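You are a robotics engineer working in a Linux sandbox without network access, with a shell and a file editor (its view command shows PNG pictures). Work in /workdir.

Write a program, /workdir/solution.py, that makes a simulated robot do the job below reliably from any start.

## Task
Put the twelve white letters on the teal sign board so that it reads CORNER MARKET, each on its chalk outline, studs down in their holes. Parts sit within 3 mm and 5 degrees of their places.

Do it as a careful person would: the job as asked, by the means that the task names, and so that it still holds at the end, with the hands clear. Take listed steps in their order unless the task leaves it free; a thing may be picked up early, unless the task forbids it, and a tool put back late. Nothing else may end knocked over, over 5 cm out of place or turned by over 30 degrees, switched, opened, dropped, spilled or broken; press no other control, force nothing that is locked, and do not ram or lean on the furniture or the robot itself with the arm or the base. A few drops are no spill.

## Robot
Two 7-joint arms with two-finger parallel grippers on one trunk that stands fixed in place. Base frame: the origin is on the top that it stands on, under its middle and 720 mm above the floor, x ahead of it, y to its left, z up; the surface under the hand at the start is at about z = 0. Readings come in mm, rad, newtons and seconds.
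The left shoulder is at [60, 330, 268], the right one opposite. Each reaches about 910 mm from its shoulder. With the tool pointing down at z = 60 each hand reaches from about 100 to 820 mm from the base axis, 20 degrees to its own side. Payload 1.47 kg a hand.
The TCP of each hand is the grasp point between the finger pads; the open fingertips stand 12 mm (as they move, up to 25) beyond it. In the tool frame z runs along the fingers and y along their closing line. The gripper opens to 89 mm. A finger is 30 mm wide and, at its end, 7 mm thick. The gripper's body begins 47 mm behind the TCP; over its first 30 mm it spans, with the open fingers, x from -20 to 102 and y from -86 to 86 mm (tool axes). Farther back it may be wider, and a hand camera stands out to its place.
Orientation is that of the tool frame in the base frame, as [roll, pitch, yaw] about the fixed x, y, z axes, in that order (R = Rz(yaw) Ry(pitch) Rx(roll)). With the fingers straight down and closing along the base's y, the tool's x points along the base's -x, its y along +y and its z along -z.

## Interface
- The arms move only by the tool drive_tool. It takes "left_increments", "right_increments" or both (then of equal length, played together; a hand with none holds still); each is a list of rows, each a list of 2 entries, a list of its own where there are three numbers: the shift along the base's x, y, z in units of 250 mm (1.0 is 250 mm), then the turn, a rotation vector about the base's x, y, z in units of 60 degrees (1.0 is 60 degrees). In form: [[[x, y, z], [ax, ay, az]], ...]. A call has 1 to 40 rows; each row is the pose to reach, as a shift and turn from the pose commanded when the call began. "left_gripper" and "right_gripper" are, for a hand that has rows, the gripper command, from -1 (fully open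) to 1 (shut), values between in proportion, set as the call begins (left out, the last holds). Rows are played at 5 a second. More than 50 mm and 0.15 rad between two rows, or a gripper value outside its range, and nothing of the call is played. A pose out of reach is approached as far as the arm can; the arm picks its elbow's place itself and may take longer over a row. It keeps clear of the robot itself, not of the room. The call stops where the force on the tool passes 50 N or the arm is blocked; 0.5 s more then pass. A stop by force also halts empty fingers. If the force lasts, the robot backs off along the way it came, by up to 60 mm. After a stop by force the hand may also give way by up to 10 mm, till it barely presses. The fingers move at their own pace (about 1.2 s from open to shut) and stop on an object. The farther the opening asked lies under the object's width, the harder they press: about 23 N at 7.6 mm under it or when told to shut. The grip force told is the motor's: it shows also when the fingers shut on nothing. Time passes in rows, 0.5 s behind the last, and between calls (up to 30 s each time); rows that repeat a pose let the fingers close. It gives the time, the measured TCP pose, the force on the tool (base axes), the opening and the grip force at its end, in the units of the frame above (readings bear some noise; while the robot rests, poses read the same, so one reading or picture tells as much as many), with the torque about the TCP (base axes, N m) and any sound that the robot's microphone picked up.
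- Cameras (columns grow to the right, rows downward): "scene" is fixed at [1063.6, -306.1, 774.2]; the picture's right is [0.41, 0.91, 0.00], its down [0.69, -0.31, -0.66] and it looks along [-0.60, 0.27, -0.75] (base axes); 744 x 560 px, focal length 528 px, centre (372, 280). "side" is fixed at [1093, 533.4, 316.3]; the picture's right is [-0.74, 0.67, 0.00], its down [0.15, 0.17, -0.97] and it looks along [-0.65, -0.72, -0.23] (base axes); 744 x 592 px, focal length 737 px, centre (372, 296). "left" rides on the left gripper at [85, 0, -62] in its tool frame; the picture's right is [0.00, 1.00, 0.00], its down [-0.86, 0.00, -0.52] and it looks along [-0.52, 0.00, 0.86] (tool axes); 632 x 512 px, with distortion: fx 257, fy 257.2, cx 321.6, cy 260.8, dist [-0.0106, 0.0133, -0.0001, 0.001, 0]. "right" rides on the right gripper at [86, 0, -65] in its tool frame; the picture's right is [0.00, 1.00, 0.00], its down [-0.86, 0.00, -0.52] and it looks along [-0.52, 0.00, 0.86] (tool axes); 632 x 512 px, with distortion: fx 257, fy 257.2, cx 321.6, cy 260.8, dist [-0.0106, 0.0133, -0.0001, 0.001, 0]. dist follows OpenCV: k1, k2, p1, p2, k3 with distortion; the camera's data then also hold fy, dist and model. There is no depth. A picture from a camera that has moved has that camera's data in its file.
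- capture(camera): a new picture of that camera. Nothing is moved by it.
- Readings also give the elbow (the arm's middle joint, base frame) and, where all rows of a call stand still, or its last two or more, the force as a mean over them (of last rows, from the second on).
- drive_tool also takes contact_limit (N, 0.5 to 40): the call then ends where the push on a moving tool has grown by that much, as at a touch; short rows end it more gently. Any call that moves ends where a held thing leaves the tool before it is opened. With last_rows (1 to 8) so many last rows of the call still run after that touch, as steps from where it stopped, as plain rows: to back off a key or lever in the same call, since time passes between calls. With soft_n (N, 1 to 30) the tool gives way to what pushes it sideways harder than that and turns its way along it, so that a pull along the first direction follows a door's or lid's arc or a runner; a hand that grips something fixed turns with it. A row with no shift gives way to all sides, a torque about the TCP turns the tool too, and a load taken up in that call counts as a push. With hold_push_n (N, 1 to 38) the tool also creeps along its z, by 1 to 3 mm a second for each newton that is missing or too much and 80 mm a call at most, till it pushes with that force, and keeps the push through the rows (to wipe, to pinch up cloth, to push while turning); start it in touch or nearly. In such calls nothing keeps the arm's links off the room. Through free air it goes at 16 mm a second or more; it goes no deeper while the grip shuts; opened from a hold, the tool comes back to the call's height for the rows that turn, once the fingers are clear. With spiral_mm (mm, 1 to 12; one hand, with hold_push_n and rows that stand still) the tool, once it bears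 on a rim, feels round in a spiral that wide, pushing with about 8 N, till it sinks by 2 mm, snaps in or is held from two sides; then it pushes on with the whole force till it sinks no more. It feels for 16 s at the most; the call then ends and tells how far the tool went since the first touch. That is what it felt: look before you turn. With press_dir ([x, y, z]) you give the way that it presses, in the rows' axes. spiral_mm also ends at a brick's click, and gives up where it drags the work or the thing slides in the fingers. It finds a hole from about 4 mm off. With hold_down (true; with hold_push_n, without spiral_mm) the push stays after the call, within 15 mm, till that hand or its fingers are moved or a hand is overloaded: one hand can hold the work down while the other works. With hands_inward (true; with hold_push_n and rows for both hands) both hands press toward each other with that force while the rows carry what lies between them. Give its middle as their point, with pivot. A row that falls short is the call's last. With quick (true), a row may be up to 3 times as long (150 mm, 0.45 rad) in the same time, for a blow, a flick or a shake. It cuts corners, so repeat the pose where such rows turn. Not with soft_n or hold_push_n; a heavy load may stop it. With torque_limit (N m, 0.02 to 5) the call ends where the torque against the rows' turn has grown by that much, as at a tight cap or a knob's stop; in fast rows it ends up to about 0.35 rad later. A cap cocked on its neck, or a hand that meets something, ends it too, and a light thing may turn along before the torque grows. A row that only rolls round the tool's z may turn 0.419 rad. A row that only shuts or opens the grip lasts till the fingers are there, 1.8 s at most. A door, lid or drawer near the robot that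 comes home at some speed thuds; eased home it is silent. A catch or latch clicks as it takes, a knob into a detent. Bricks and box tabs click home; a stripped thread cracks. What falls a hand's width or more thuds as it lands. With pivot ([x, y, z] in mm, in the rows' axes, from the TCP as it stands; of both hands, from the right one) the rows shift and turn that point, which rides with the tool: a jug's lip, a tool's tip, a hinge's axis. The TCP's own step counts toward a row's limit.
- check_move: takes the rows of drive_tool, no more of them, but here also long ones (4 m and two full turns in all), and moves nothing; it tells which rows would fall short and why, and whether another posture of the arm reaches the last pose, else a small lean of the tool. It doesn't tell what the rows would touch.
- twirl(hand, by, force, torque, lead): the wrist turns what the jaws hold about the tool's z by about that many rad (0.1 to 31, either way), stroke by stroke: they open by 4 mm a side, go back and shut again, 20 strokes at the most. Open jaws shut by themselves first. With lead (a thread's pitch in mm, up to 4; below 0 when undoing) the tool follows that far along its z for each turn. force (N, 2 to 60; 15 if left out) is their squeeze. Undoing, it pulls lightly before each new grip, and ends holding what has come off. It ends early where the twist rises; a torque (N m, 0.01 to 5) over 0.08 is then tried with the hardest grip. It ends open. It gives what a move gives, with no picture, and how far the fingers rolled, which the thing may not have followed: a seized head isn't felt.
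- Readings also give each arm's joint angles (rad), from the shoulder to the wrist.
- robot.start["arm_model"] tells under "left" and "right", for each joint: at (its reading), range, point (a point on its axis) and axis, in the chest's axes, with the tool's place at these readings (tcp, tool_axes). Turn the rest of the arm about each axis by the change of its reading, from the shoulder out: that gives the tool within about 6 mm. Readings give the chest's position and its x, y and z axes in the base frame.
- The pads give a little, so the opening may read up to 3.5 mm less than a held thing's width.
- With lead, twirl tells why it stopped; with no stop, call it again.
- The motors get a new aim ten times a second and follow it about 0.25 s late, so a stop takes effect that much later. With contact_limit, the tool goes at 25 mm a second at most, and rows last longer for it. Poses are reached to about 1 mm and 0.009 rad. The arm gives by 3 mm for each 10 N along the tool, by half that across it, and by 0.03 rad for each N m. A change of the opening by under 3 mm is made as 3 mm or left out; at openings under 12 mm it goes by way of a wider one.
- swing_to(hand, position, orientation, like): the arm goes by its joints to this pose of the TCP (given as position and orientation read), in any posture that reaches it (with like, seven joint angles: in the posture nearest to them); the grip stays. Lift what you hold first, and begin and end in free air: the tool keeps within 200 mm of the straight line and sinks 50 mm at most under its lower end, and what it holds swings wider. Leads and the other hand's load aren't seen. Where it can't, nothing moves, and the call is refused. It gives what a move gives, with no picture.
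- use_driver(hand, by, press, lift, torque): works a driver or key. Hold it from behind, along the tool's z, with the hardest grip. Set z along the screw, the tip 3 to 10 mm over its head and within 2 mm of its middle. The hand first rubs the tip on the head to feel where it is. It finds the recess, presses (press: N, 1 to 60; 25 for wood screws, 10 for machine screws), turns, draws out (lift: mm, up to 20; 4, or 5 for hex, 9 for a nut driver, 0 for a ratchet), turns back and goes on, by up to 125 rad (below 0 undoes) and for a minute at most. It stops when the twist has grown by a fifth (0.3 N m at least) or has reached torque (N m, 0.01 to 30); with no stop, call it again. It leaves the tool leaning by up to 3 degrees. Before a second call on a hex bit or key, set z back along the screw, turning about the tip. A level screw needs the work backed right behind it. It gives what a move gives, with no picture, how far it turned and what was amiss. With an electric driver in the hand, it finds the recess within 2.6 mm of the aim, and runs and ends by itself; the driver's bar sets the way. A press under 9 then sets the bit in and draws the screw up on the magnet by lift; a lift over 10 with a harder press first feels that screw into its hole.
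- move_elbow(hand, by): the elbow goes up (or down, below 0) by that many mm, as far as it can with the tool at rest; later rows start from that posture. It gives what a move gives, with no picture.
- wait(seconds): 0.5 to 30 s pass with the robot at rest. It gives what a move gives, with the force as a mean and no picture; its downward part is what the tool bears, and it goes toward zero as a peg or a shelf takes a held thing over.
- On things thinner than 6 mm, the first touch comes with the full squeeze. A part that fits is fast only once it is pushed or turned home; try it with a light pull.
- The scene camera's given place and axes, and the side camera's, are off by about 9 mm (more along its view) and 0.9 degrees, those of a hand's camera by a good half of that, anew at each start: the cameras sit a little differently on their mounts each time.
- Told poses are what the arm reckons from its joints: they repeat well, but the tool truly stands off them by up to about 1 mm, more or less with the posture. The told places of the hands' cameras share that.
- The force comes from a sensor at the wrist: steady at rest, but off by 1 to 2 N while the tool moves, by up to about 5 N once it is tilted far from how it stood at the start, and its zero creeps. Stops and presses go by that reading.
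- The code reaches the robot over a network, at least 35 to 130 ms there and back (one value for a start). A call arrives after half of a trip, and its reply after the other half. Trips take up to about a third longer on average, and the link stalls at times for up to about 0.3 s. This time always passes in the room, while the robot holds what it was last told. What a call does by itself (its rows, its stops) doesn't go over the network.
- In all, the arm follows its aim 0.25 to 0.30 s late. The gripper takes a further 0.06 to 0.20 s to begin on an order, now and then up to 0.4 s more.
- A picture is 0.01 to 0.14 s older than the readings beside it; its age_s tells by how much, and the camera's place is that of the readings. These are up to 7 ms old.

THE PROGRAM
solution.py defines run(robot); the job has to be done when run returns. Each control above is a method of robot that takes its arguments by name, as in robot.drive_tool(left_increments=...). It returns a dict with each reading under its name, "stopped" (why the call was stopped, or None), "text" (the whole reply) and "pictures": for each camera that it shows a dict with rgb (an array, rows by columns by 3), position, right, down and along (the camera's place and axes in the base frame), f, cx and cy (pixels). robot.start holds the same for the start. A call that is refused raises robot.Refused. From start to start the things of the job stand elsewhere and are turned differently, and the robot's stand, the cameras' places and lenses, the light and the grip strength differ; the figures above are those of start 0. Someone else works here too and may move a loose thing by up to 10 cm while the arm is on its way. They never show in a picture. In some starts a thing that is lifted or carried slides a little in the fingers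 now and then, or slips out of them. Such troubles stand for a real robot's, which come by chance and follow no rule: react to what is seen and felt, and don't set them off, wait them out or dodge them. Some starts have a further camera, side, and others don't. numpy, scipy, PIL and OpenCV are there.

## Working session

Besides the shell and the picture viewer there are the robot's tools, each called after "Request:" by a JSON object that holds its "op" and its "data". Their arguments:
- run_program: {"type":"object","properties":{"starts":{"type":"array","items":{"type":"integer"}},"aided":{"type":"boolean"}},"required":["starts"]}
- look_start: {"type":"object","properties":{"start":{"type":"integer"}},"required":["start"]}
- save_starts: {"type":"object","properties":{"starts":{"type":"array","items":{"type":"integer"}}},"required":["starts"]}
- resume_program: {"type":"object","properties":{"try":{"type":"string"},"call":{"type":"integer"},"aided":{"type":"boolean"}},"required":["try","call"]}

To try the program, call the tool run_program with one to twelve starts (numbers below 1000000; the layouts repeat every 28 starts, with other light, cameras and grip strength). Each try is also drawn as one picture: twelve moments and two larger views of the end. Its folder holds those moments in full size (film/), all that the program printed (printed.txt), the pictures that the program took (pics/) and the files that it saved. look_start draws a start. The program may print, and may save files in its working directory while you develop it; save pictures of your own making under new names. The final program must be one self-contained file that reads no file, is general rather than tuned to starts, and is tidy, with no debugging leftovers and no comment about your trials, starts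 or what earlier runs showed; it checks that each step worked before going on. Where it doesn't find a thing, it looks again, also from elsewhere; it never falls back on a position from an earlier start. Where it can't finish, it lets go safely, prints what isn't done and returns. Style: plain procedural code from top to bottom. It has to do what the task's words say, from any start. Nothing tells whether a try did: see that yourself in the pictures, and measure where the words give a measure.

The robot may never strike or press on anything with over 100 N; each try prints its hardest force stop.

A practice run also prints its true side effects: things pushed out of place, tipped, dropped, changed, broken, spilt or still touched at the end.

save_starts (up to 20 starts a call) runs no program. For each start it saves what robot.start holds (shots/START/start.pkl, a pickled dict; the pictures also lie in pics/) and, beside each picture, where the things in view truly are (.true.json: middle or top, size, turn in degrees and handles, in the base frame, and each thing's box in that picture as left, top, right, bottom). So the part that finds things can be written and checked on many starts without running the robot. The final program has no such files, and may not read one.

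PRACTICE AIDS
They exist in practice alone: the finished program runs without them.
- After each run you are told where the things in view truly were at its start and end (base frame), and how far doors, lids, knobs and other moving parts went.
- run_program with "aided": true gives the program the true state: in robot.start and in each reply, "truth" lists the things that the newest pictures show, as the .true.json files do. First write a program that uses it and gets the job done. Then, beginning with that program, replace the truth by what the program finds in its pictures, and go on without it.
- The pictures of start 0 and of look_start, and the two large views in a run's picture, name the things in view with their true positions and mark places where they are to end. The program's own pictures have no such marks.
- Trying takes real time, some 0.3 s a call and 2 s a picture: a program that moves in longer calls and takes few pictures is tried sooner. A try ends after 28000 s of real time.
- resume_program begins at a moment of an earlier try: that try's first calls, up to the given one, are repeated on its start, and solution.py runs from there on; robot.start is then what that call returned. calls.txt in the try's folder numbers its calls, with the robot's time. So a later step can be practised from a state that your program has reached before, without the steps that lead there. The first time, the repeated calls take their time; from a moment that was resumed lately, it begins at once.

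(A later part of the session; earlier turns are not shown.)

View /workdir/view/scenes0.jpg

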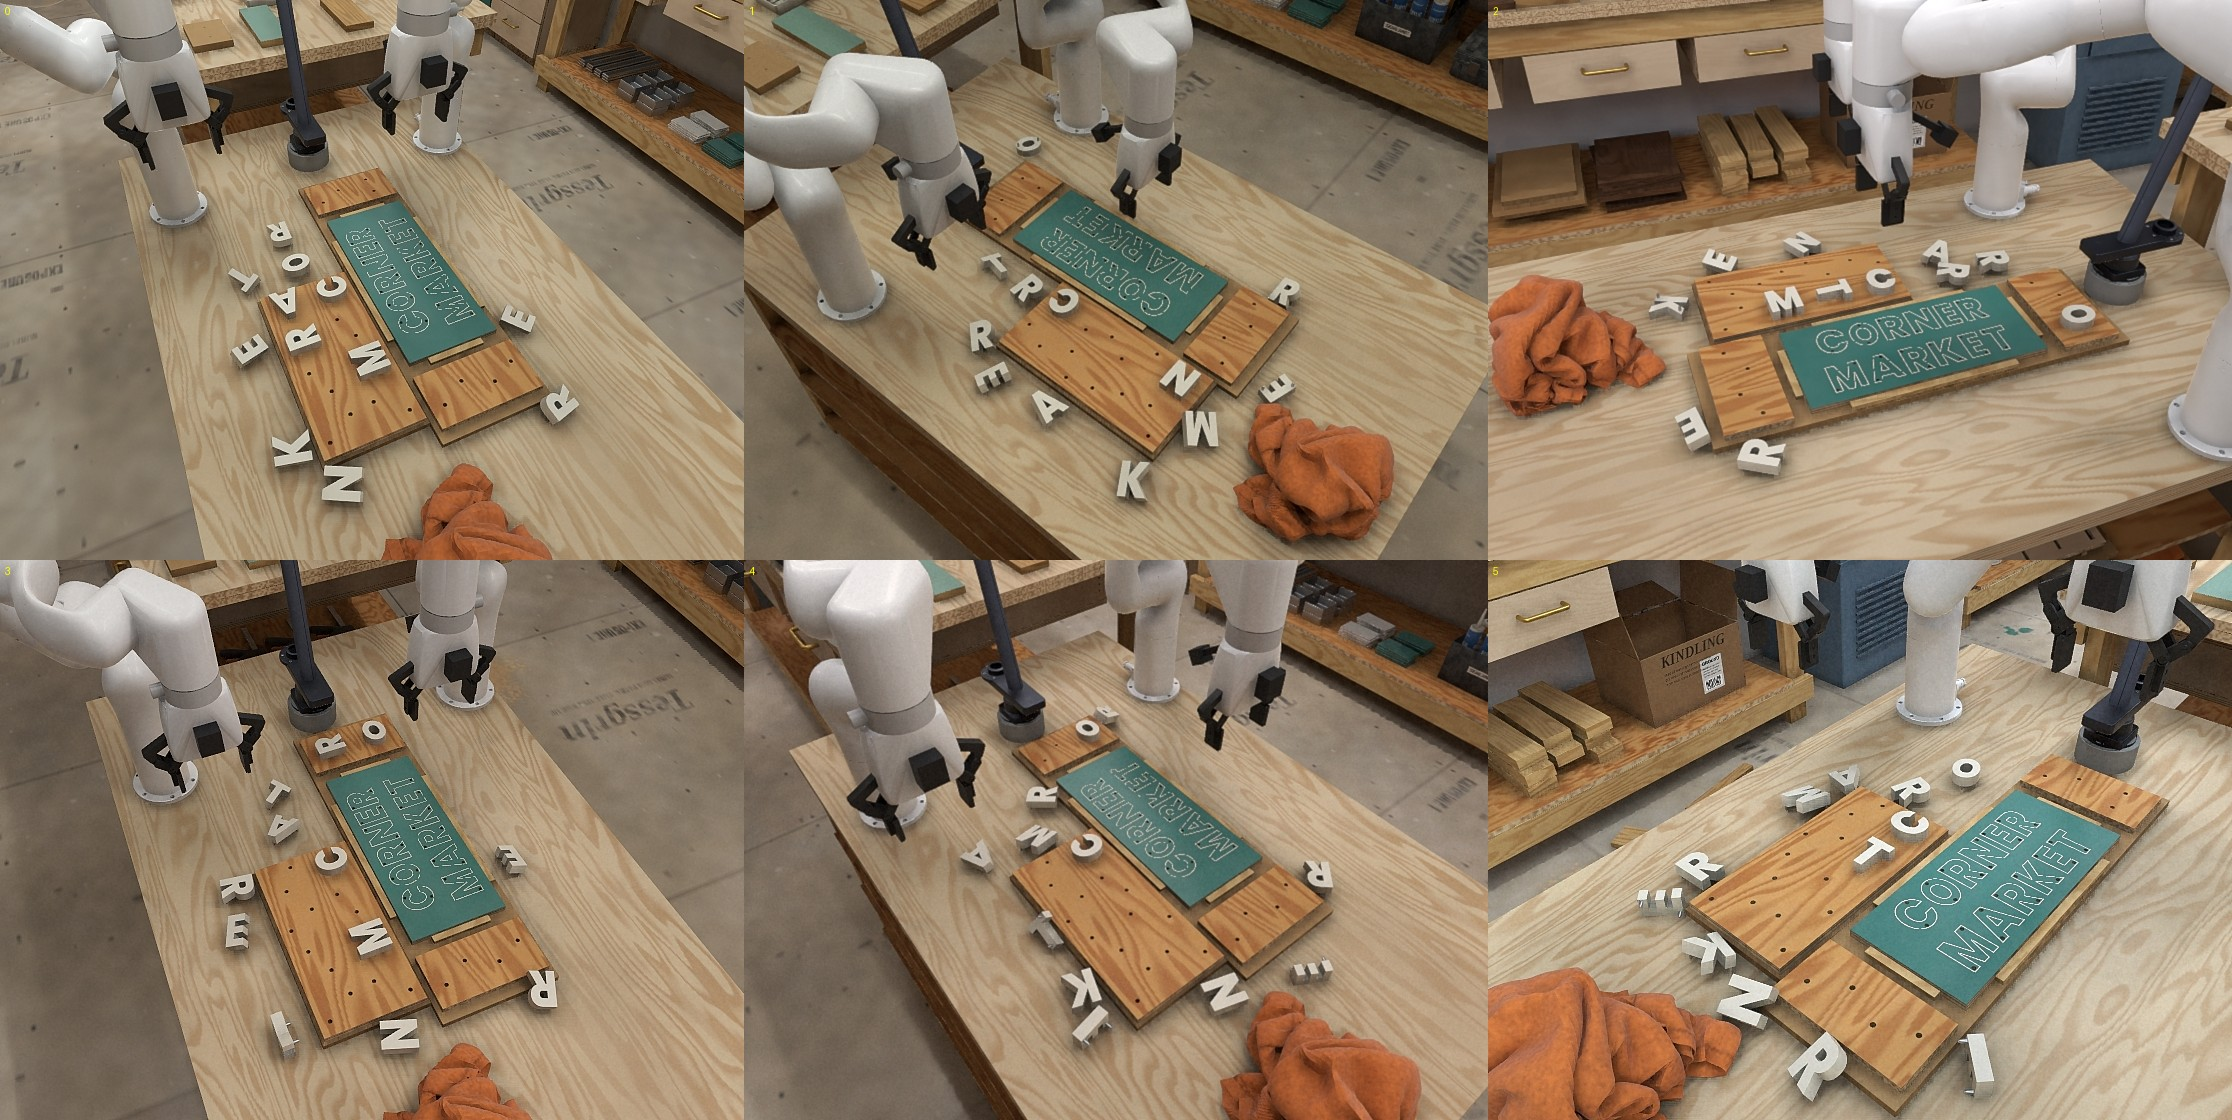

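View /workdir/view/scenes6.jpg

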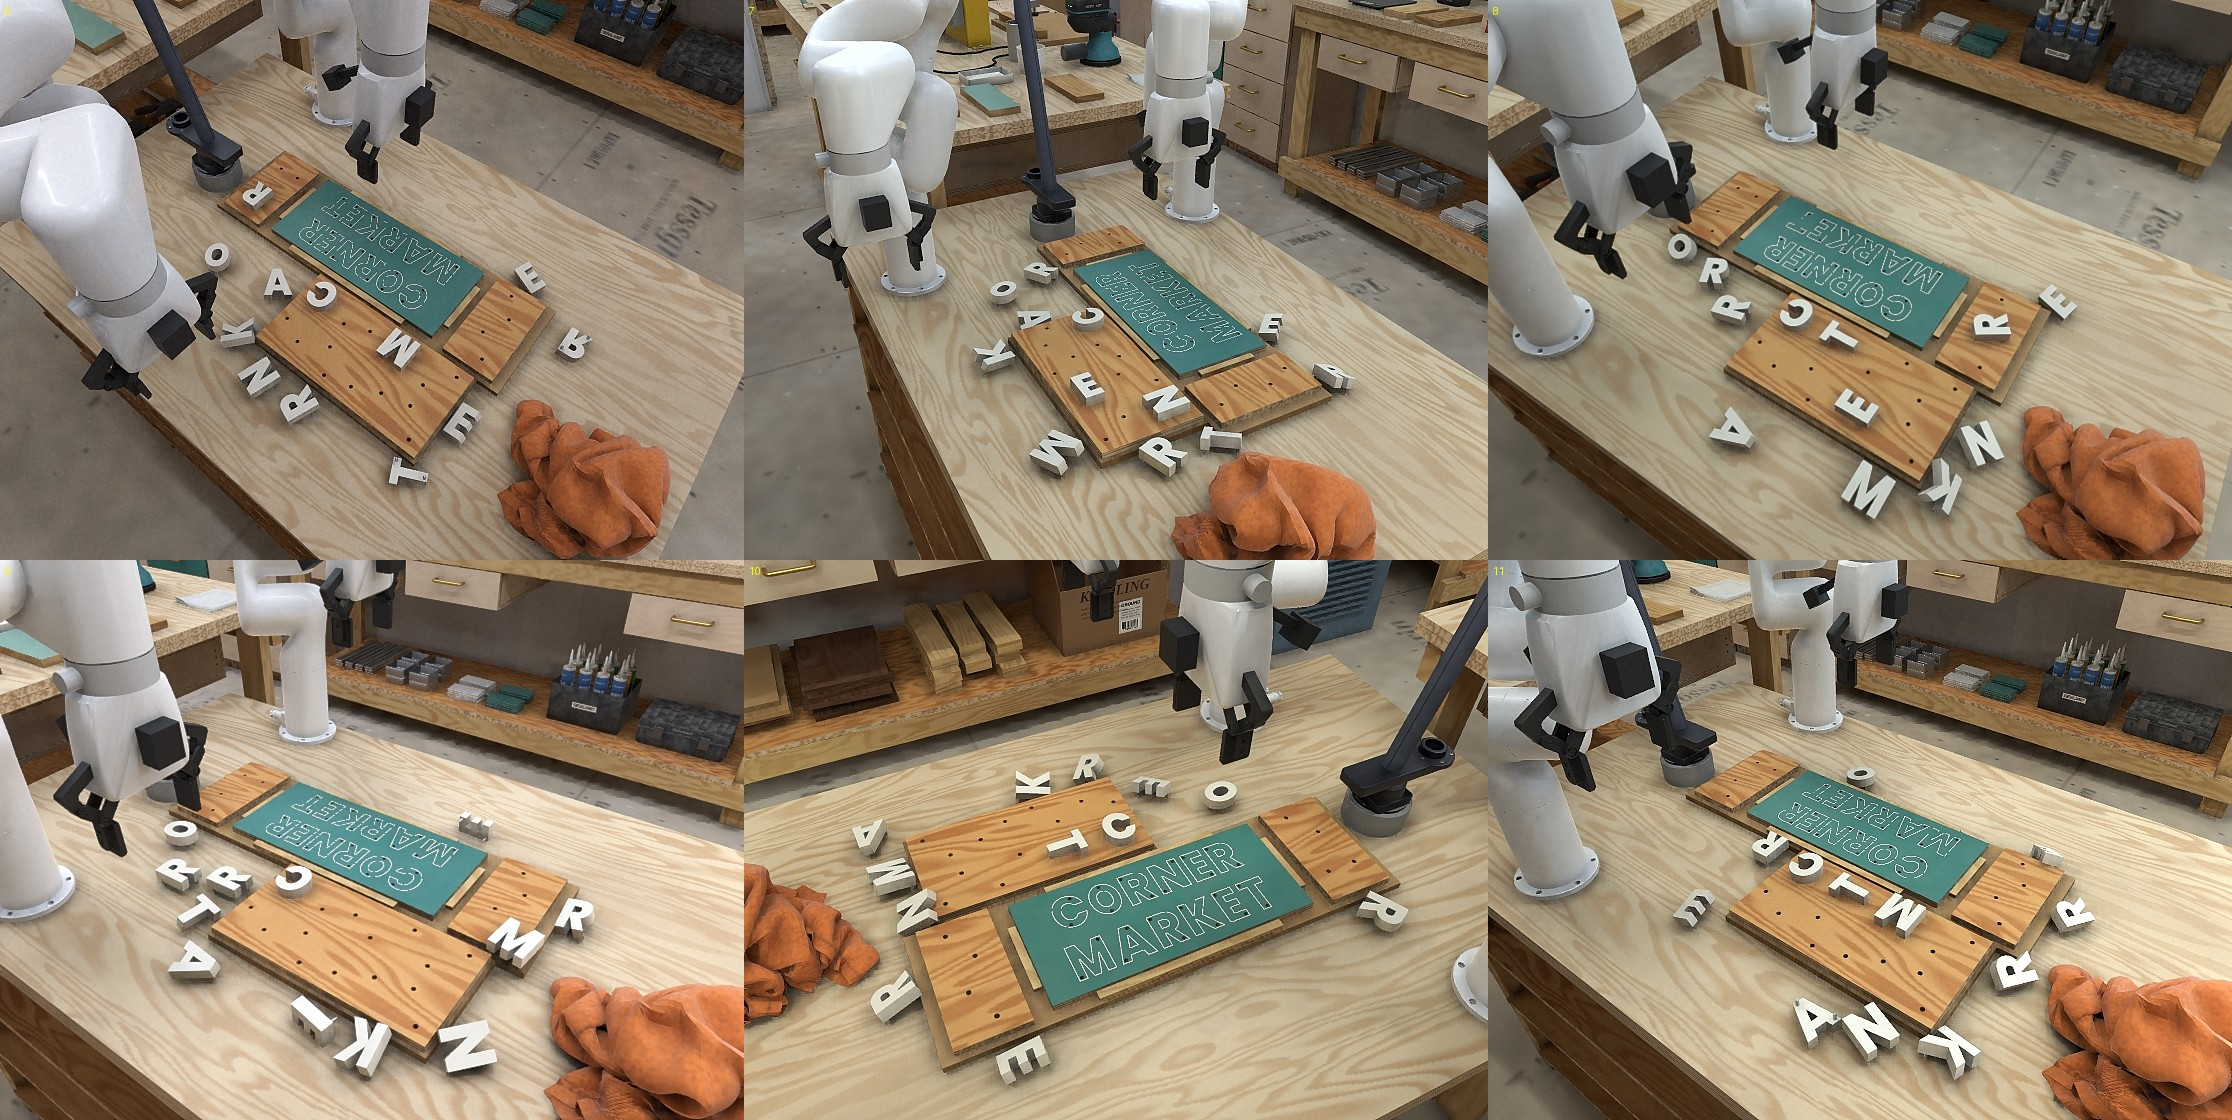

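Request:
{"op": "look_start", "data": {"start": 4}}

```text
clock: 0.0
left_position: [505.3, 105.8, 255.6]
left_orientation: [3.14, 0.002, 3.142]
left_wrist_force: [0.0, 0.0, 0.0]
left_ft_torque: [0.0, 0.0, 0.0]
left_gripper_width: 88.9
left_finger_force: 0.0
left_joint angles: [0.068, 0.086, 0.414, 1.868, -0.04, 1.196, -2.646]
left_elbow: [131.1, 304.1, 556.2]
right_position: [413.8, -353.7, 284.7]
right_orientation: [-3.14, 0.0, -3.138]
right_wrist_force: [0.0, 0.0, 0.0]
right_ft_torque: [0.0, 0.0, 0.0]
right_gripper_width: 88.9
right_finger_force: 0.1
right_joint angles: [-0.946, -0.581, 0.7, 2.269, 0.37, 1.353, 2.723]
right_elbow: [13.1, -207.0, 535.0]
chest position: [0.1, -0.1, 268.1]
chest axes: [[1.0, 0.0, 0.0], [0.0, 1.0, 0.0], [0.0, 0.0, 1.0]]
pictures: runs/003_start4/pics/000_scene.png, runs/003_start4/pics/000_right.png, runs/003_start4/pics/000_left.png, runs/003_start4/pics/000_side.png
```

View /workdir/runs/003_start4/pics/000_left.png

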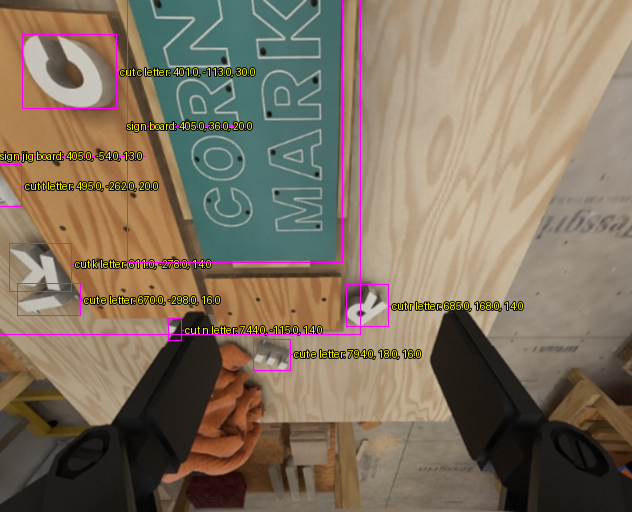

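```bash
cd /workdir; cat > dev/explib.py <<'E'
import numpy as np, time, pickle
from scipy.spatial.transform import Rotation as Rot
DOWN=np.diag([-1.,1,-1])
def rv(v): return Rot.from_rotvec(v).as_matrix()
def ori(yaw=0,pitch=0,roll=0):
    return rv([0,0,np.radians(yaw)])@rv([0,np.radians(pitch),0])@rv([np.radians(roll),0,0])@DOWN
class S: pass
st=S()
def init(robot):
    st.r=robot; st.last=robot.start; st.shots=[]
    st.cmd={h:pose(h) for h in('left','right')}
def pose(h):
    return np.array(st.last[h+'_position']),Rot.from_euler('xyz',st.last[h+'_orientation']).as_matrix()
def move(h,p,R,step=45,grip=None,**kw):
    p0,R0=st.cmd[h]; d=np.array(p)-p0; w=Rot.from_matrix(R@R0.T).as_rotvec()
    n=int(max(1,np.ceil(np.linalg.norm(d)/step),np.ceil(np.linalg.norm(w)/.14)))
    rows=[[list(d*(i+1)/n/250),list(w*(i+1)/n/np.radians(60))] for i in range(n)]
    rows+=[rows[-1]]
    a={h+'_increments':rows}
    if grip is not None: a[h+'_gripper']=grip
    t=time.time(); st.last=st.r.drive_tool(**a,**kw)
    st.cmd[h]=(np.array(p,float),R) if not st.last['stopped'] else pose(h)
    q,Q=pose(h)
    print('move',h,n,'dt %.2f'%(time.time()-t),'clock',st.last['clock'],'err',np.round(q-p,1),np.round(np.degrees(Rot.from_matrix(Q@R.T).as_rotvec()),2),st.last['stopped'],list(st.last.get('pictures',{})),st.last[h+'_joint angles'])
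    return st.last
def snap(h,tag=''):
    t=time.time(); r=st.r.capture(camera=h); st.last={**st.last,**r}
    st.shots.append(dict(cam=h,tag=tag,pic=r['pictures'][h],read={k:v for k,v in st.last.items() if k not in('pictures',)}))
    return r
def save(name='shots.pkl'):
    pickle.dump(dict(start=st.r.start,shots=st.shots),open(name,'wb'))
E
cat dev/explib.py > solution.py; cat >> solution.py <<'E'
def run(robot):
    import os
    print(os.getcwd(), os.cpu_count())
    init(robot)
    r=move('left',[450,60,200],ori(0,31))
    print(r['text']); print(list(r))
    t=time.time(); r=snap('left','cal'); print('snap',time.time()-t, list(r), r['text'])
    for x in (350,400,450,500,550,600):
        for y in (0,72):
            move('left',[x+20,y,75],ori(0,31)); snap('left','top')
    for yaw,pitch,roll in ((0,0,0),(-60,0,0),(-90,10,0),(-140,10,0),(-60,20,20),(45,0,0),(90,10,0),(0,-20,0),(0,10,25),(0,10,-25)):
        R=ori(yaw,pitch,roll); al=R@np.array([-.516,0,.856]); cam=np.array([455,36,26])-al*230
        move('left',cam-R@np.array([85,0,-62]),R); snap('left','cal')
    print(robot.check_move(left_increments=[[[2,0,0],[0,0,0]]])['text'])
    save()
E
```

```text
(no output)
```

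Request:
{"op": "run_program", "data": {"starts": [0], "aided": true}}

```text
start 0: the program ran to its end; ended at 43 s after 47 calls; force stops 0; side effects: none; picture: runs/004_start0/film.png
truly, at the start (base frame, mm): cut c letter middle [451.0, -113.0, 30.0], turned 180.0 degrees; cut o letter middle [349.0, -150.0, 14.0], turned -175.0 degrees; cut r letter middle [537.0, -201.0, 30.0], turned -180.0 degrees; cut n letter middle [789.0, -227.0, 15.0], turned -28.0 degrees; cut e letter middle [508.0, -291.0, 13.0], turned -160.0 degrees; cut r letter middle [811.0, 132.0, 14.0], turned -169.0 degrees; cut m letter middle [623.0, -113.0, 30.0], turned 180.0 degrees; cut a letter middle [451.0, -201.0, 30.0], turned -90.0 degrees; cut r letter middle [251.0, -154.0, 14.0], turned -92.0 degrees; cut k letter middle [707.0, -280.0, 14.0], turned 168.0 degrees; cut e letter middle [640.0, 173.0, 13.0], turned 129.0 degrees; cut t letter middle [339.0, -257.0, 12.0], turned -58.0 degrees; sign board middle [455.0, 36.0, 20.0], turned 180.0 degrees; sign jig board middle [455.0, -54.0, 13.0], turned 180.0 degrees
truly, at the end (base frame, mm): cut c letter middle [451.0, -113.0, 30.0], turned 180.0 degrees; cut o letter middle [349.0, -150.0, 14.0], turned -175.0 degrees; cut r letter middle [537.0, -201.0, 30.0], turned -180.0 degrees; cut n letter middle [789.0, -227.0, 15.0], turned -28.0 degrees; cut e letter middle [508.0, -291.0, 13.0], turned -160.0 degrees; cut r letter middle [811.0, 132.0, 14.0], turned -169.0 degrees; cut m letter middle [623.0, -113.0, 30.0], turned 180.0 degrees; cut a letter middle [451.0, -201.0, 30.0], turned -90.0 degrees; cut r letter middle [251.0, -154.0, 14.0], turned -92.0 degrees; cut k letter middle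 [707.0, -280.0, 14.0], turned 168.0 degrees; cut e letter middle [640.0, 173.0, 13.0], turned 129.0 degrees; cut t letter middle [339.0, -257.0, 12.0], turned -58.0 degrees; sign board middle [455.0, 36.0, 20.0], turned 180.0 degrees; sign jig board middle [455.0, -54.0, 13.0], turned 180.0 degrees
1.426, 0.384, 1.477, -2.756]
move left 2 dt 0.86 clock 10.0 err [0.2 0.7 0.4] [-0.27 -0.12  0.2 ] None [] [0.614, 0.628, -0.204, 1.621, 0.337, 1.421, -2.864]
move left 2 dt 0.84 clock 11.3 err [-0.1  0.8 -0.5] [-0.08 -0.   -0.04] None [] [0.609, 0.925, -0.173, 1.112, 0.375, 1.614, -2.751]
move left 2 dt 0.84 clock 12.6 err [0.2 0.9 0. ] [-0.27 -0.06  0.07] None [] [0.546, 0.787, -0.194, 1.351, 0.33, 1.536, -2.868]
move left 2 dt 1.52 clock 14.6 err [-2.1  0.9 -0.6] [-0.18 -0.17  0.07] None [] [0.463, 1.316, 0.033, 0.394, 0.22, 1.908, -2.639]
move left 2 dt 0.81 clock 15.9 err [-0.2  0.3  0.2] [-0.18 -0.17  0.07] None [] [0.457, 0.995, -0.148, 0.976, 0.304, 1.691, -2.84]
move left 2 dt 0.92 clock 17.3 err [-32.4  46.4  -0.3] [ 0.08 -0.12 -0.07] None [] [0.417, 1.321, -0.087, 0.38, 0.293, 1.941, -2.731]
move left 2 dt 1.08 clock 18.7 err [-32.5  46.5   0. ] [-0.03 -0.    0.11] None [] [0.363, 1.007, -0.105, 0.949, 0.236, 1.712, -2.887]
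move left 5 dt 1.33 clock 20.6 err [-32.7  45.9   0.3] [-0.09 -0.23  0.21] None [] [0.679, -0.106, -0.031, 2.365, -0.005, 0.88, -2.487]
move left 8 dt 1.97 clock 23.4 err [-32.5  46.3   0.1] [ 0.1  -0.18  0.03] None [] [2.042, -0.661, -1.346, 2.323, -0.733, 1.115, -3.06]
move left 4 dt 1.24 clock 25.2 err [-36.2  48.6  -1. ] [-1.17 -0.14  4.47] None [] [2.782, -1.923, -0.927, 2.061, -1.607, 2.445, -3.06]
move left 7 dt 0.59 clock 26.1 err [-43.8  52.1  -0.6] [-1.11  0.36 54.46] None [] [2.782, -1.922, -0.927, 2.061, -1.607, 2.445, -3.06]
move left 10 dt 2.14 clock 29.0 err [-44.5  52.5  -0.9] [-12.18 -17.56  50.07] None [] [2.834, -1.553, -1.203, 2.023, -1.396, 2.241, -1.56]
move left 14 dt 3.02 clock 32.7 err [-44.2  52.3  -0.7] [-5.57 -6.65 53.58] None [] [2.498, -1.667, -1.147, 2.323, -1.499, 1.925, 0.227]
move left 6 dt 1.39 clock 34.8 err [-44.2  52.1   0.1] [ 0.78  0.5  54.29] None [] [2.419, -1.698, -1.14, 2.309, -1.506, 1.88, 0.93]
move left 12 dt 2.19 clock 38.2 err [-44.3  52.5  -0.6] [-26.6   -1.18  47.62] None [] [2.267, -1.696, -1.187, 2.766, -1.719, 1.822, -0.433]
move left 5 dt 1.43 clock 40.1 err [-44.4  51.7  -0.7] [ -0.16 -23.56  48.86] None [] [2.871, -1.452, -1.302, 1.815, -1.283, 2.11, -0.628]
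move left 7 dt 1.51 clock 42.4 err [-44.5  52.5  -0.7] [-1.000e-02  2.192e+01  4.975e+01] None [] [1.836, -1.885, -1.314, 2.484, -1.278, 1.487, -0.949]
left hand would fall short: row 1 (row 1: joint 1 at its end (1 is at the shoulder); short by 140.0 mm and 0.0 rad; no clear posture reaches the last pose from here)
```

```bash
cd /workdir; ls runs/004_start0 runs/004_start0/pics | head -40; head -c 3500 runs/004_start0/printed.txt; head -20 runs/004_start0/calls.txt | cut -c1-400
```

```text
runs/004_start0:
calls.txt
film
film.png
pics
printed.txt
shots.pkl
solution.py

runs/004_start0/pics:
000_left.json
000_left.png
000_right.json
000_right.png
000_scene.json
000_scene.png
000_side.json
000_side.png
002_left.json
002_left.png
004_left.json
004_left.png
006_left.json
006_left.png
009_left.json
009_left.png
011_left.json
011_left.png
013_left.json
013_left.png
015_left.json
015_left.png
018_left.json
018_left.png
020_left.json
020_left.png
022_left.json
022_left.png
024_left.json
024_left.png
/workdir/runs/004_start0 2
move left 4 dt 1.10 clock 1.6 err [-0.1  0.9 -0.6] [-0.18 -0.    0.01] None [] [0.658, 0.442, -0.229, 1.545, 0.316, 1.667, -2.766]
clock: 1.6
left_position: [449.9, 60.9, 199.4]
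left_orientation: [-3.138, -0.541, 3.14]
left_wrist_force: [-0.1, 0.0, -1.2]
left_ft_torque: [-0.01, 0.08, 0.02]
left_gripper_width: 88.7
left_finger_force: 0.1
left_joint angles: [0.658, 0.442, -0.229, 1.545, 0.316, 1.667, -2.766]
left_elbow: [203.1, 233.9, 511.0]
right_position: [358.9, -292.3, 333.0]
right_orientation: [3.14, 0.0, 3.14]
right_wrist_force: [0.0, 0.1, 0.1]
right_ft_torque: [-0.01, 0.0, 0.0]
right_gripper_width: 88.7
right_finger_force: 0.0
right_joint angles: [1.218, -0.892, -0.675, 2.244, -0.51, 1.653, -2.433]
right_elbow: [21.2, -530.8, 483.9]
left joints allow a turn about the tool's z of: [0.349, -6.283]
chest position: [0.1, 0.1, 268.0]
chest axes: [[1.0, -0.0001, 0.0], [0.0001, 1.0, 0.0], [0.0, 0.0, 1.0]]
['stopped', 'text', 'clock', 'left_position', 'left_orientation', 'left_wrist_force', 'left_ft_torque', 'left_gripper_width', 'left_finger_force', 'left_joint angles', 'left_elbow', 'right_position', 'right_orientation', 'right_wrist_force', 'right_ft_torque', 'right_gripper_width', 'right_finger_force', 'right_joint angles', 'right_elbow', "left joints allow a turn about the tool's z of", 'chest position', 'chest axes', 'truth', 'pictures']
snap 0.6220552921295166 ['stopped', 'text', 'taken', 'truth', 'pictures'] taken
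move left 4 dt 1.07 clock 3.4 err [-0.7  0.2 -0.4] [-0.18 -0.    0.01] None [] [0.806, 0.48, -0.166, 1.866, 0.41, 1.279, -2.716]
move left 2 dt 0.79 clock 4.7 err [-0.2  1.   0.6] [-0.27 -0.12  0.14] None [] [0.731, 0.365, -0.201, 2.04, 0.356, 1.246, -2.815]
move left 2 dt 0.82 clock 6.0 err [-0.3  0.1  0. ] [-0.18 -0.    0.01] None [] [0.749, 0.604, -0.178, 1.665, 0.396, 1.372, -2.742]
move left 2 dt 0.86 clock 7.3 err [-0.1  0.6 -0.2] [-0.27 -0.12  0.2 ] None [] [0.677, 0.492, -0.208, 1.845, 0.346, 1.326, -2.845]
move left 2 dt 0.83 clock 8.6 err [0.  0.4 0.1] [-0.18 -0.12  0.01] None [] [0.684, 0.744, -0.18, 1.426, 0.384, 1.477, -2.756]
move left 2 dt 0.86 clock 10.0 err [0.2 0.7 0.4] [-0.27 -0.12  0.2 ] None [] [0.614, 0.628, -0.204, 1.621, 0.337, 1.421, -2.864]
move left 2 dt 0.84 clock 11.3 err [-0.1  0.8 -0.5] [-0.08 -0.   -0.04] None [] [0.609, 0.925, -0.173, 1.112, 0.375, 1.614, -2.751]
move left 2 dt 0.84 clock 12.6 err [0.2 0.9 0. ] [-0.27 -0.06  0.07] None [] [0.546, 0.787, -0.194, 1.351, 0.33, 1.536, -2.868]
move left 2 dt 1.52 clock 14.6 err [-2.1  0.9 -0.6] [-0.18 -0.17  0.07] None [] [0.463, 1.316, 0.033, 0.394, 0.22, 1.908, -2.639]
move left 2 dt 0.81 clock 15.9 err [-0.2  0.3  0.2] [-0.18 -0.17  0.07] None [] [0.457, 0.995, -0.148, 0.976, 0.304, 1.691, -2.84]
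move left 2 dt 0.92 clock 17.3 err [-32.4  46.4  -0.3] [ 0.08 -0.12 -0.07] None [] [0.417, 1.321, -0.087, 0.38, 0.293, 1.941, -2.731]
move left 2 dt 1.08 clock 18.7 err [-32.5  46.5   0. ] [-0.03 -0.    0.11] None [] [0.363, 1.007, -0.105, 0.949, 0.236, 1.712, -2.887]
move left 5 dt 1.33 clock 20.6 err [-32.7  45.9   0.3] [-0.09 -0.23  0.21] None [] [0.679, -0.106, -0.031, 2.365, -0.005, 0.88, -2.487]
move left 8 dt 1.97 clock 23.4 err [-32.5  46.3   0.1] [ 0.1  -0.18  0.03] None [] [2.042, -0.661, -1.346, 2.323, -0.733, 1.115, -3.06]
move left 4 dt 1.24 clock 25.2 err [-36.2  48.6  -1. ] [-1.17 -0.14  4.47] None [] [2.782, -1.923, -0.927, 2.061, -1.607, 2.445, -3.06]
move left 7 dt 0.59 clock 26.1 err [-43.8  52.1  -0.6] 1 1.6 s drive_tool
2 1.7 s capture
3 3.4 s drive_tool
4 3.4 s capture
5 4.7 s drive_tool
6 4.7 s capture
7 6.0 s drive_tool
8 6.0 s capture
9 7.3 s drive_tool
10 7.4 s capture
11 8.6 s drive_tool
12 8.7 s capture
13 10.0 s drive_tool
14 10.0 s capture
15 11.3 s drive_tool
16 11.4 s capture
17 12.6 s drive_tool
18 12.7 s capture
19 14.6 s drive_tool
20 14.7 s capture
```

```bash
cd /workdir; python3 -c "
import pickle,cv2,numpy as np
d=pickle.load(open('runs/004_start0/shots.pkl','rb'))
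ims=[s['pic']['rgb'] for s in d['shots']]
print(len(ims))
cv2.imwrite('view/a.png',cv2.resize(ims[3][:,:,::-1],None,fx=2,fy=2,interpolation=cv2.INTER_CUBIC))
print(d['shots'][3]['read']['truth'])
"
```

```text
23
[{'name': 'cut c letter', 'centre': [451.0, -113.0, 30.0], 'size': [47.0, 55.0, 28.0], 'yaw': 180.0, 'tilt': 0, 'foot_top_z': [16.0, 44.0]}, {'name': 'cut o letter', 'centre': [349.0, -150.0, 14.0], 'size': [45.0, 56.0, 28.0], 'yaw': -175.0, 'tilt': 0, 'foot_top_z': [0.0, 28.0]}, {'name': 'cut r letter', 'centre': [537.0, -201.0, 30.0], 'size': [40.0, 56.0, 28.0], 'yaw': -180.0, 'tilt': 0, 'foot_top_z': [16.0, 44.0]}, {'name': 'cut n letter', 'centre': [789.0, -227.0, 15.0], 'size': [46.0, 56.0, 28.0], 'yaw': -28.0, 'tilt': 20, 'foot_top_z': [-9.0, 40.0]}, {'name': 'cut e letter', 'centre': [508.0, -291.0, 13.0], 'size': [32.0, 56.0, 28.0], 'yaw': -160.0, 'tilt': 22, 'foot_top_z': [-9.0, 36.0]}, {'name': 'cut r letter', 'centre': [811.0, 132.0, 14.0], 'size': [40.0, 56.0, 28.0], 'yaw': -169.0, 'tilt': 19, 'foot_top_z': [-9.0, 38.0]}, {'name': 'cut m letter', 'centre': [623.0, -113.0, 30.0], 'size': [52.0, 56.0, 28.0], 'yaw': 180.0, 'tilt': 0, 'foot_top_z': [16.0, 44.0]}, {'name': 'cut a letter', 'centre': [451.0, -201.0, 30.0], 'size': [52.0, 56.0, 28.0], 'yaw': -90.0, 'tilt': 0, 'foot_top_z': [16.0, 44.0]}, {'name': 'cut r letter', 'centre': [251.0, -154.0, 14.0], 'size': [40.0, 56.0, 28.0], 'yaw': -92.0, 'tilt': 0, 'foot_top_z': [0.0, 28.0]}, {'name': 'cut k letter', 'centre': [707.0, -280.0, 14.0], 'size': [46.0, 56.0, 28.0], 'yaw': 168.0, 'tilt': 18, 'foot_top_z': [-10.0, 38.0]}, {'name': 'cut e letter', 'centre': [640.0, 173.0, 13.0], 'size': [32.0, 56.0, 28.0], 'yaw': 129.0, 'tilt': 22, 'foot_top_z': [-9.0, 36.0]}, {'name': 'cut t letter', 'centre': [339.0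, -257.0, 12.0], 'size': [40.0, 56.0, 28.0], 'yaw': -58.0, 'tilt': 17, 'foot_top_z': [-10.0, 34.0]}, {'name': 'sign board', 'centre': [455.0, 36.0, 20.0], 'size': [390.0, 174.0, 12.0], 'yaw': 180.0, 'tilt': 0, 'foot_top_z': [14.0, 26.0]}, {'name': 'sign jig board', 'centre': [455.0, -54.0, 13.0], 'size': [680.0, 386.0, 26.0], 'yaw': 180.0, 'tilt': 0, 'foot_top_z': [0.0, 26.0]}]
```

View /workdir/view/a.png

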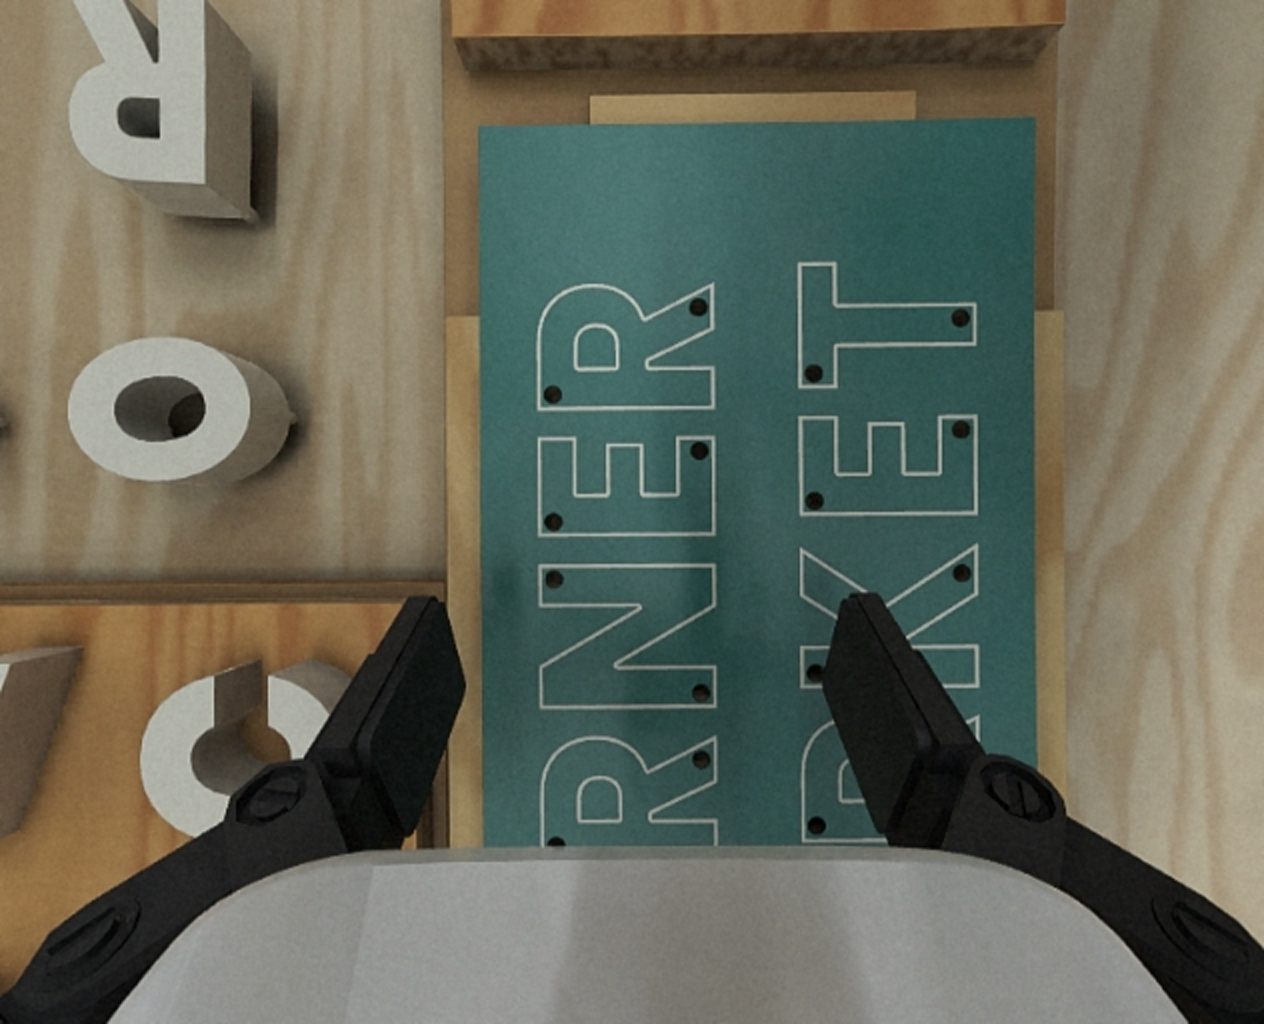

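```bash
cd /workdir; cat > dev/geo0.py <<'E'
import numpy as np, cv2, pickle
from scipy.spatial.transform import Rotation as Rot
from scipy.optimize import least_squares
def rv(v): return Rot.from_rotvec(v).as_matrix()
def campose(p,d=np.zeros(6)):
    R=np.array([p['right'],p['down'],p['along']]).T
    u,_,vt=np.linalg.svd(R); R=u@vt
    return np.array(p['position'])+R@d[:3], R@rv(d[3:])
def proj(p,P,d=np.zeros(6)):
    c,R=campose(p,d); q=(P-c)@R; x=q[...,0]/q[...,2]; y=q[...,1]/q[...,2]
    k1,k2,p1,p2,k3=p.get('dist',np.zeros(5)); r2=x*x+y*y; s=1+r2*(k1+r2*(k2+r2*k3))
    return np.stack([p['f']*(x*s+2*p1*x*y+p2*(r2+2*x*x))+p['cx'], p.get('fy',p['f'])*(y*s+p1*(r2+2*y*y)+2*p2*x*y)+p['cy']],-1)
def back(p,uv,z,d=np.zeros(6)):
    K=np.array([[p['f'],0,p['cx']],[0,p.get('fy',p['f']),p['cy']],[0,0,1]])
    n=cv2.undistortPoints(np.array(uv,float).reshape(-1,1,2),K,np.array(p.get('dist',np.zeros(5)),float)).reshape(-1,2)
    c,R=campose(p,d); r=np.c_[n,np.ones(len(n))]@R.T
    return c+r*((z-c[2])/r[:,2])[:,None]
E
cat > dev/cal0.py <<'E'
import sys; sys.path.insert(0,'dev')
from geo0 import *
D=pickle.load(open('runs/004_start0/shots.pkl','rb'))
obs=[]
for i,s in enumerate(D['shots']):
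    p=s['pic']; g=p['rgb'][:,:,1].astype(np.float32)
    bg=cv2.medianBlur(p['rgb'][:,:,1],31).astype(np.float32)
    m=(cv2.GaussianBlur(g,(0,0),.7)<bg*.62).astype(np.uint8)
    n,l,stt,c=cv2.connectedComponentsWithStats(m)
    for k in range(1,n):
        if 12<stt[k,4]<200 and stt[k,4]>.6*stt[k,2]*stt[k,3]:
            P=back(p,c[k:k+1],26)[0]
            if abs(P[0]-455)<180 and abs(P[1]-36)<80: obs.append((i,c[k],P))
cl=[]
ids=[]
for i,c,P in obs:
    for j,q in enumerate(cl):
        if np.linalg.norm(q[0]-P)<9: q.append(P); ids.append(j); break
    else: cl.append([P]); ids.append(len(cl)-1)
good=[j for j,q in enumerate(cl) if len(q)>5]; print(len(good),len(cl))
O=[(i,c,good.index(j)) for (i,c,P),j in zip(obs,ids) if j in good]
H0=np.array([np.mean(cl[j],0)[:2] for j in good])
N=len(D['shots'])
def res(x,per=True):
    d=x[:6]; H=np.c_[x[6:6+2*len(H0)].reshape(-1,2),np.full(len(H0),26.)]; e=x[6+2*len(H0):].reshape(-1,6)
    r=[]
    for i in range(N):
        o=[a for a in O if a[0]==i]
        if o: r.append((proj(D['shots'][i]['pic'],H[[a[2] for a in o]],d+e[i])-np.array([a[1] for a in o])).ravel())
    return np.r_[np.concatenate(r)/.2,(e/[.3,.3,.3,.001,.001,.001]).ravel()]
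x=least_squares(res,np.r_[np.zeros(6),H0.ravel(),np.zeros(6*N)],loss='soft_l1',x_scale='jac')
print(np.round(x.x[:6],4), np.median(np.abs(x.fun))*.2)
e=x.x[6+2*len(H0):].reshape(-1,6); print(np.round(e*[1,1,1,57,57,57],2))
H=x.x[6:6+2*len(H0)].reshape(-1,2)
print(np.round(sorted(map(tuple,np.c_[455-H[:,0],36-H[:,1]])),2))
pickle.dump((x.x[:6],e,H),open('dev/cal0.pkl','wb'))
# mosaic in board frame (u right along text, v up), 10px/mm
u,v=np.meshgrid(np.arange(-2050,2050)/10,np.arange(950,-950,-1)/10)
P=np.stack([455-u,36-v,26+0*u],-1).astype(np.float32)
acc=np.zeros(u.shape+(3,),np.float32); W=np.zeros(u.shape,np.float32)
for i,s in enumerate(D['shots']):
    if s['tag']!='top': continue
    p=s['pic']; uv=proj(p,P,x.x[:6]+e[i]).astype(np.float32)
    w=np.ones(p['rgb'].shape[:2],np.float32); w[285:,:250]=0; w[285:,395:]=0; w[410:]=0; w[:3]=0; w[:,:3]=0; w[:,-3:]=0
    w=cv2.GaussianBlur(cv2.erode(w,np.ones((11,11))),(0,0),3)
    w=cv2.remap(w,uv[...,0],uv[...,1],cv2.INTER_LINEAR)
    acc+=cv2.remap(p['rgb'].astype(np.float32),uv[...,0],uv[...,1],cv2.INTER_CUBIC)*w[...,None]; W+=w
M=acc/np.maximum(W,1e-3)[...,None]
np.save('dev/mosaic.npy',M.astype(np.float16)); cv2.imwrite('view/a.png',cv2.resize(M[:,:,::-1]*1.3,None,fx=.45,fy=.45,interpolation=cv2.INTER_AREA))
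E
python3 dev/cal0.py
```

```text
24 71
[ 6.48500e-01  5.92100e+00 -1.44027e+01  3.00000e-04 -4.00000e-04
  7.10000e-03] 0.05834353025949213
[[ 0.07  0.11  0.1  -0.01  0.02  0.  ]
 [-0.03 -0.07  0.12  0.04 -0.01 -0.  ]
 [ 0.03  0.03 -0.04  0.01 -0.01 -0.  ]
 [ 0.25  0.06  0.06 -0.03  0.01  0.01]
 [-0.09  0.13  0.11 -0.01 -0.02 -0.  ]
 [ 0.14 -0.07 -0.03 -0.    0.01  0.02]
 [ 0.03  0.13 -0.07 -0.01 -0.    0.  ]
 [-0.07  0.02  0.04  0.03  0.01  0.  ]
 [ 0.09  0.08 -0.01  0.02 -0.02  0.  ]
 [ 0.08  0.01  0.21 -0.06  0.02  0.01]
 [-0.06 -0.37  0.04 -0.14  0.01  0.01]
 [ 0.04 -0.    0.49 -0.03 -0.    0.01]
 [-0.13  0.07  0.04 -0.01 -0.    0.01]
 [-0.01 -0.04  0.01  0.01 -0.   -0.02]
 [-0.02 -0.05 -0.14 -0.    0.01  0.  ]
 [ 0.1  -0.03  0.16  0.01 -0.01 -0.  ]
 [ 0.04 -0.06 -0.1   0.    0.02 -0.  ]
 [-0.31 -0.07 -0.14  0.01 -0.02 -0.01]
 [-0.04  0.09 -0.21 -0.   -0.01 -0.01]
 [-0.01  0.09 -0.09  0.04 -0.04 -0.03]
 [ 0.09 -0.26 -0.24  0.05  0.    0.01]
 [-0.2  -0.08 -0.08  0.01  0.02 -0.  ]
 [-0.04  0.13 -0.06 -0.   -0.   -0.01]]
[[-145.6   -63.56]
 [-126.51   19.35]
 [-111.62   62.26]
 [-103.67  -17.59]
 [ -83.67  -63.54]
 [ -66.72   18.35]
 [ -66.69   64.32]
 [ -60.76  -17.53]
 [ -31.72   64.36]
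 [ -25.72  -17.54]
 [  -4.69   18.4 ]
 [   1.26  -63.56]
 [  16.29   18.41]
 [  22.25  -17.51]
 [  52.2    64.37]
 [  53.2   -63.47]
 [  70.18   64.37]
 [  76.21  -17.54]
 [  92.14   18.43]
 [  98.14  -63.51]
 [ 110.1    64.36]
 [ 116.09  -17.53]
 [ 133.04  -63.45]
 [ 137.09   18.41]][ WARN:0@15.546] global loadsave.cpp:1063 imwrite_ Unsupported depth image for selected encoder is fallbacked to CV_8U.
```

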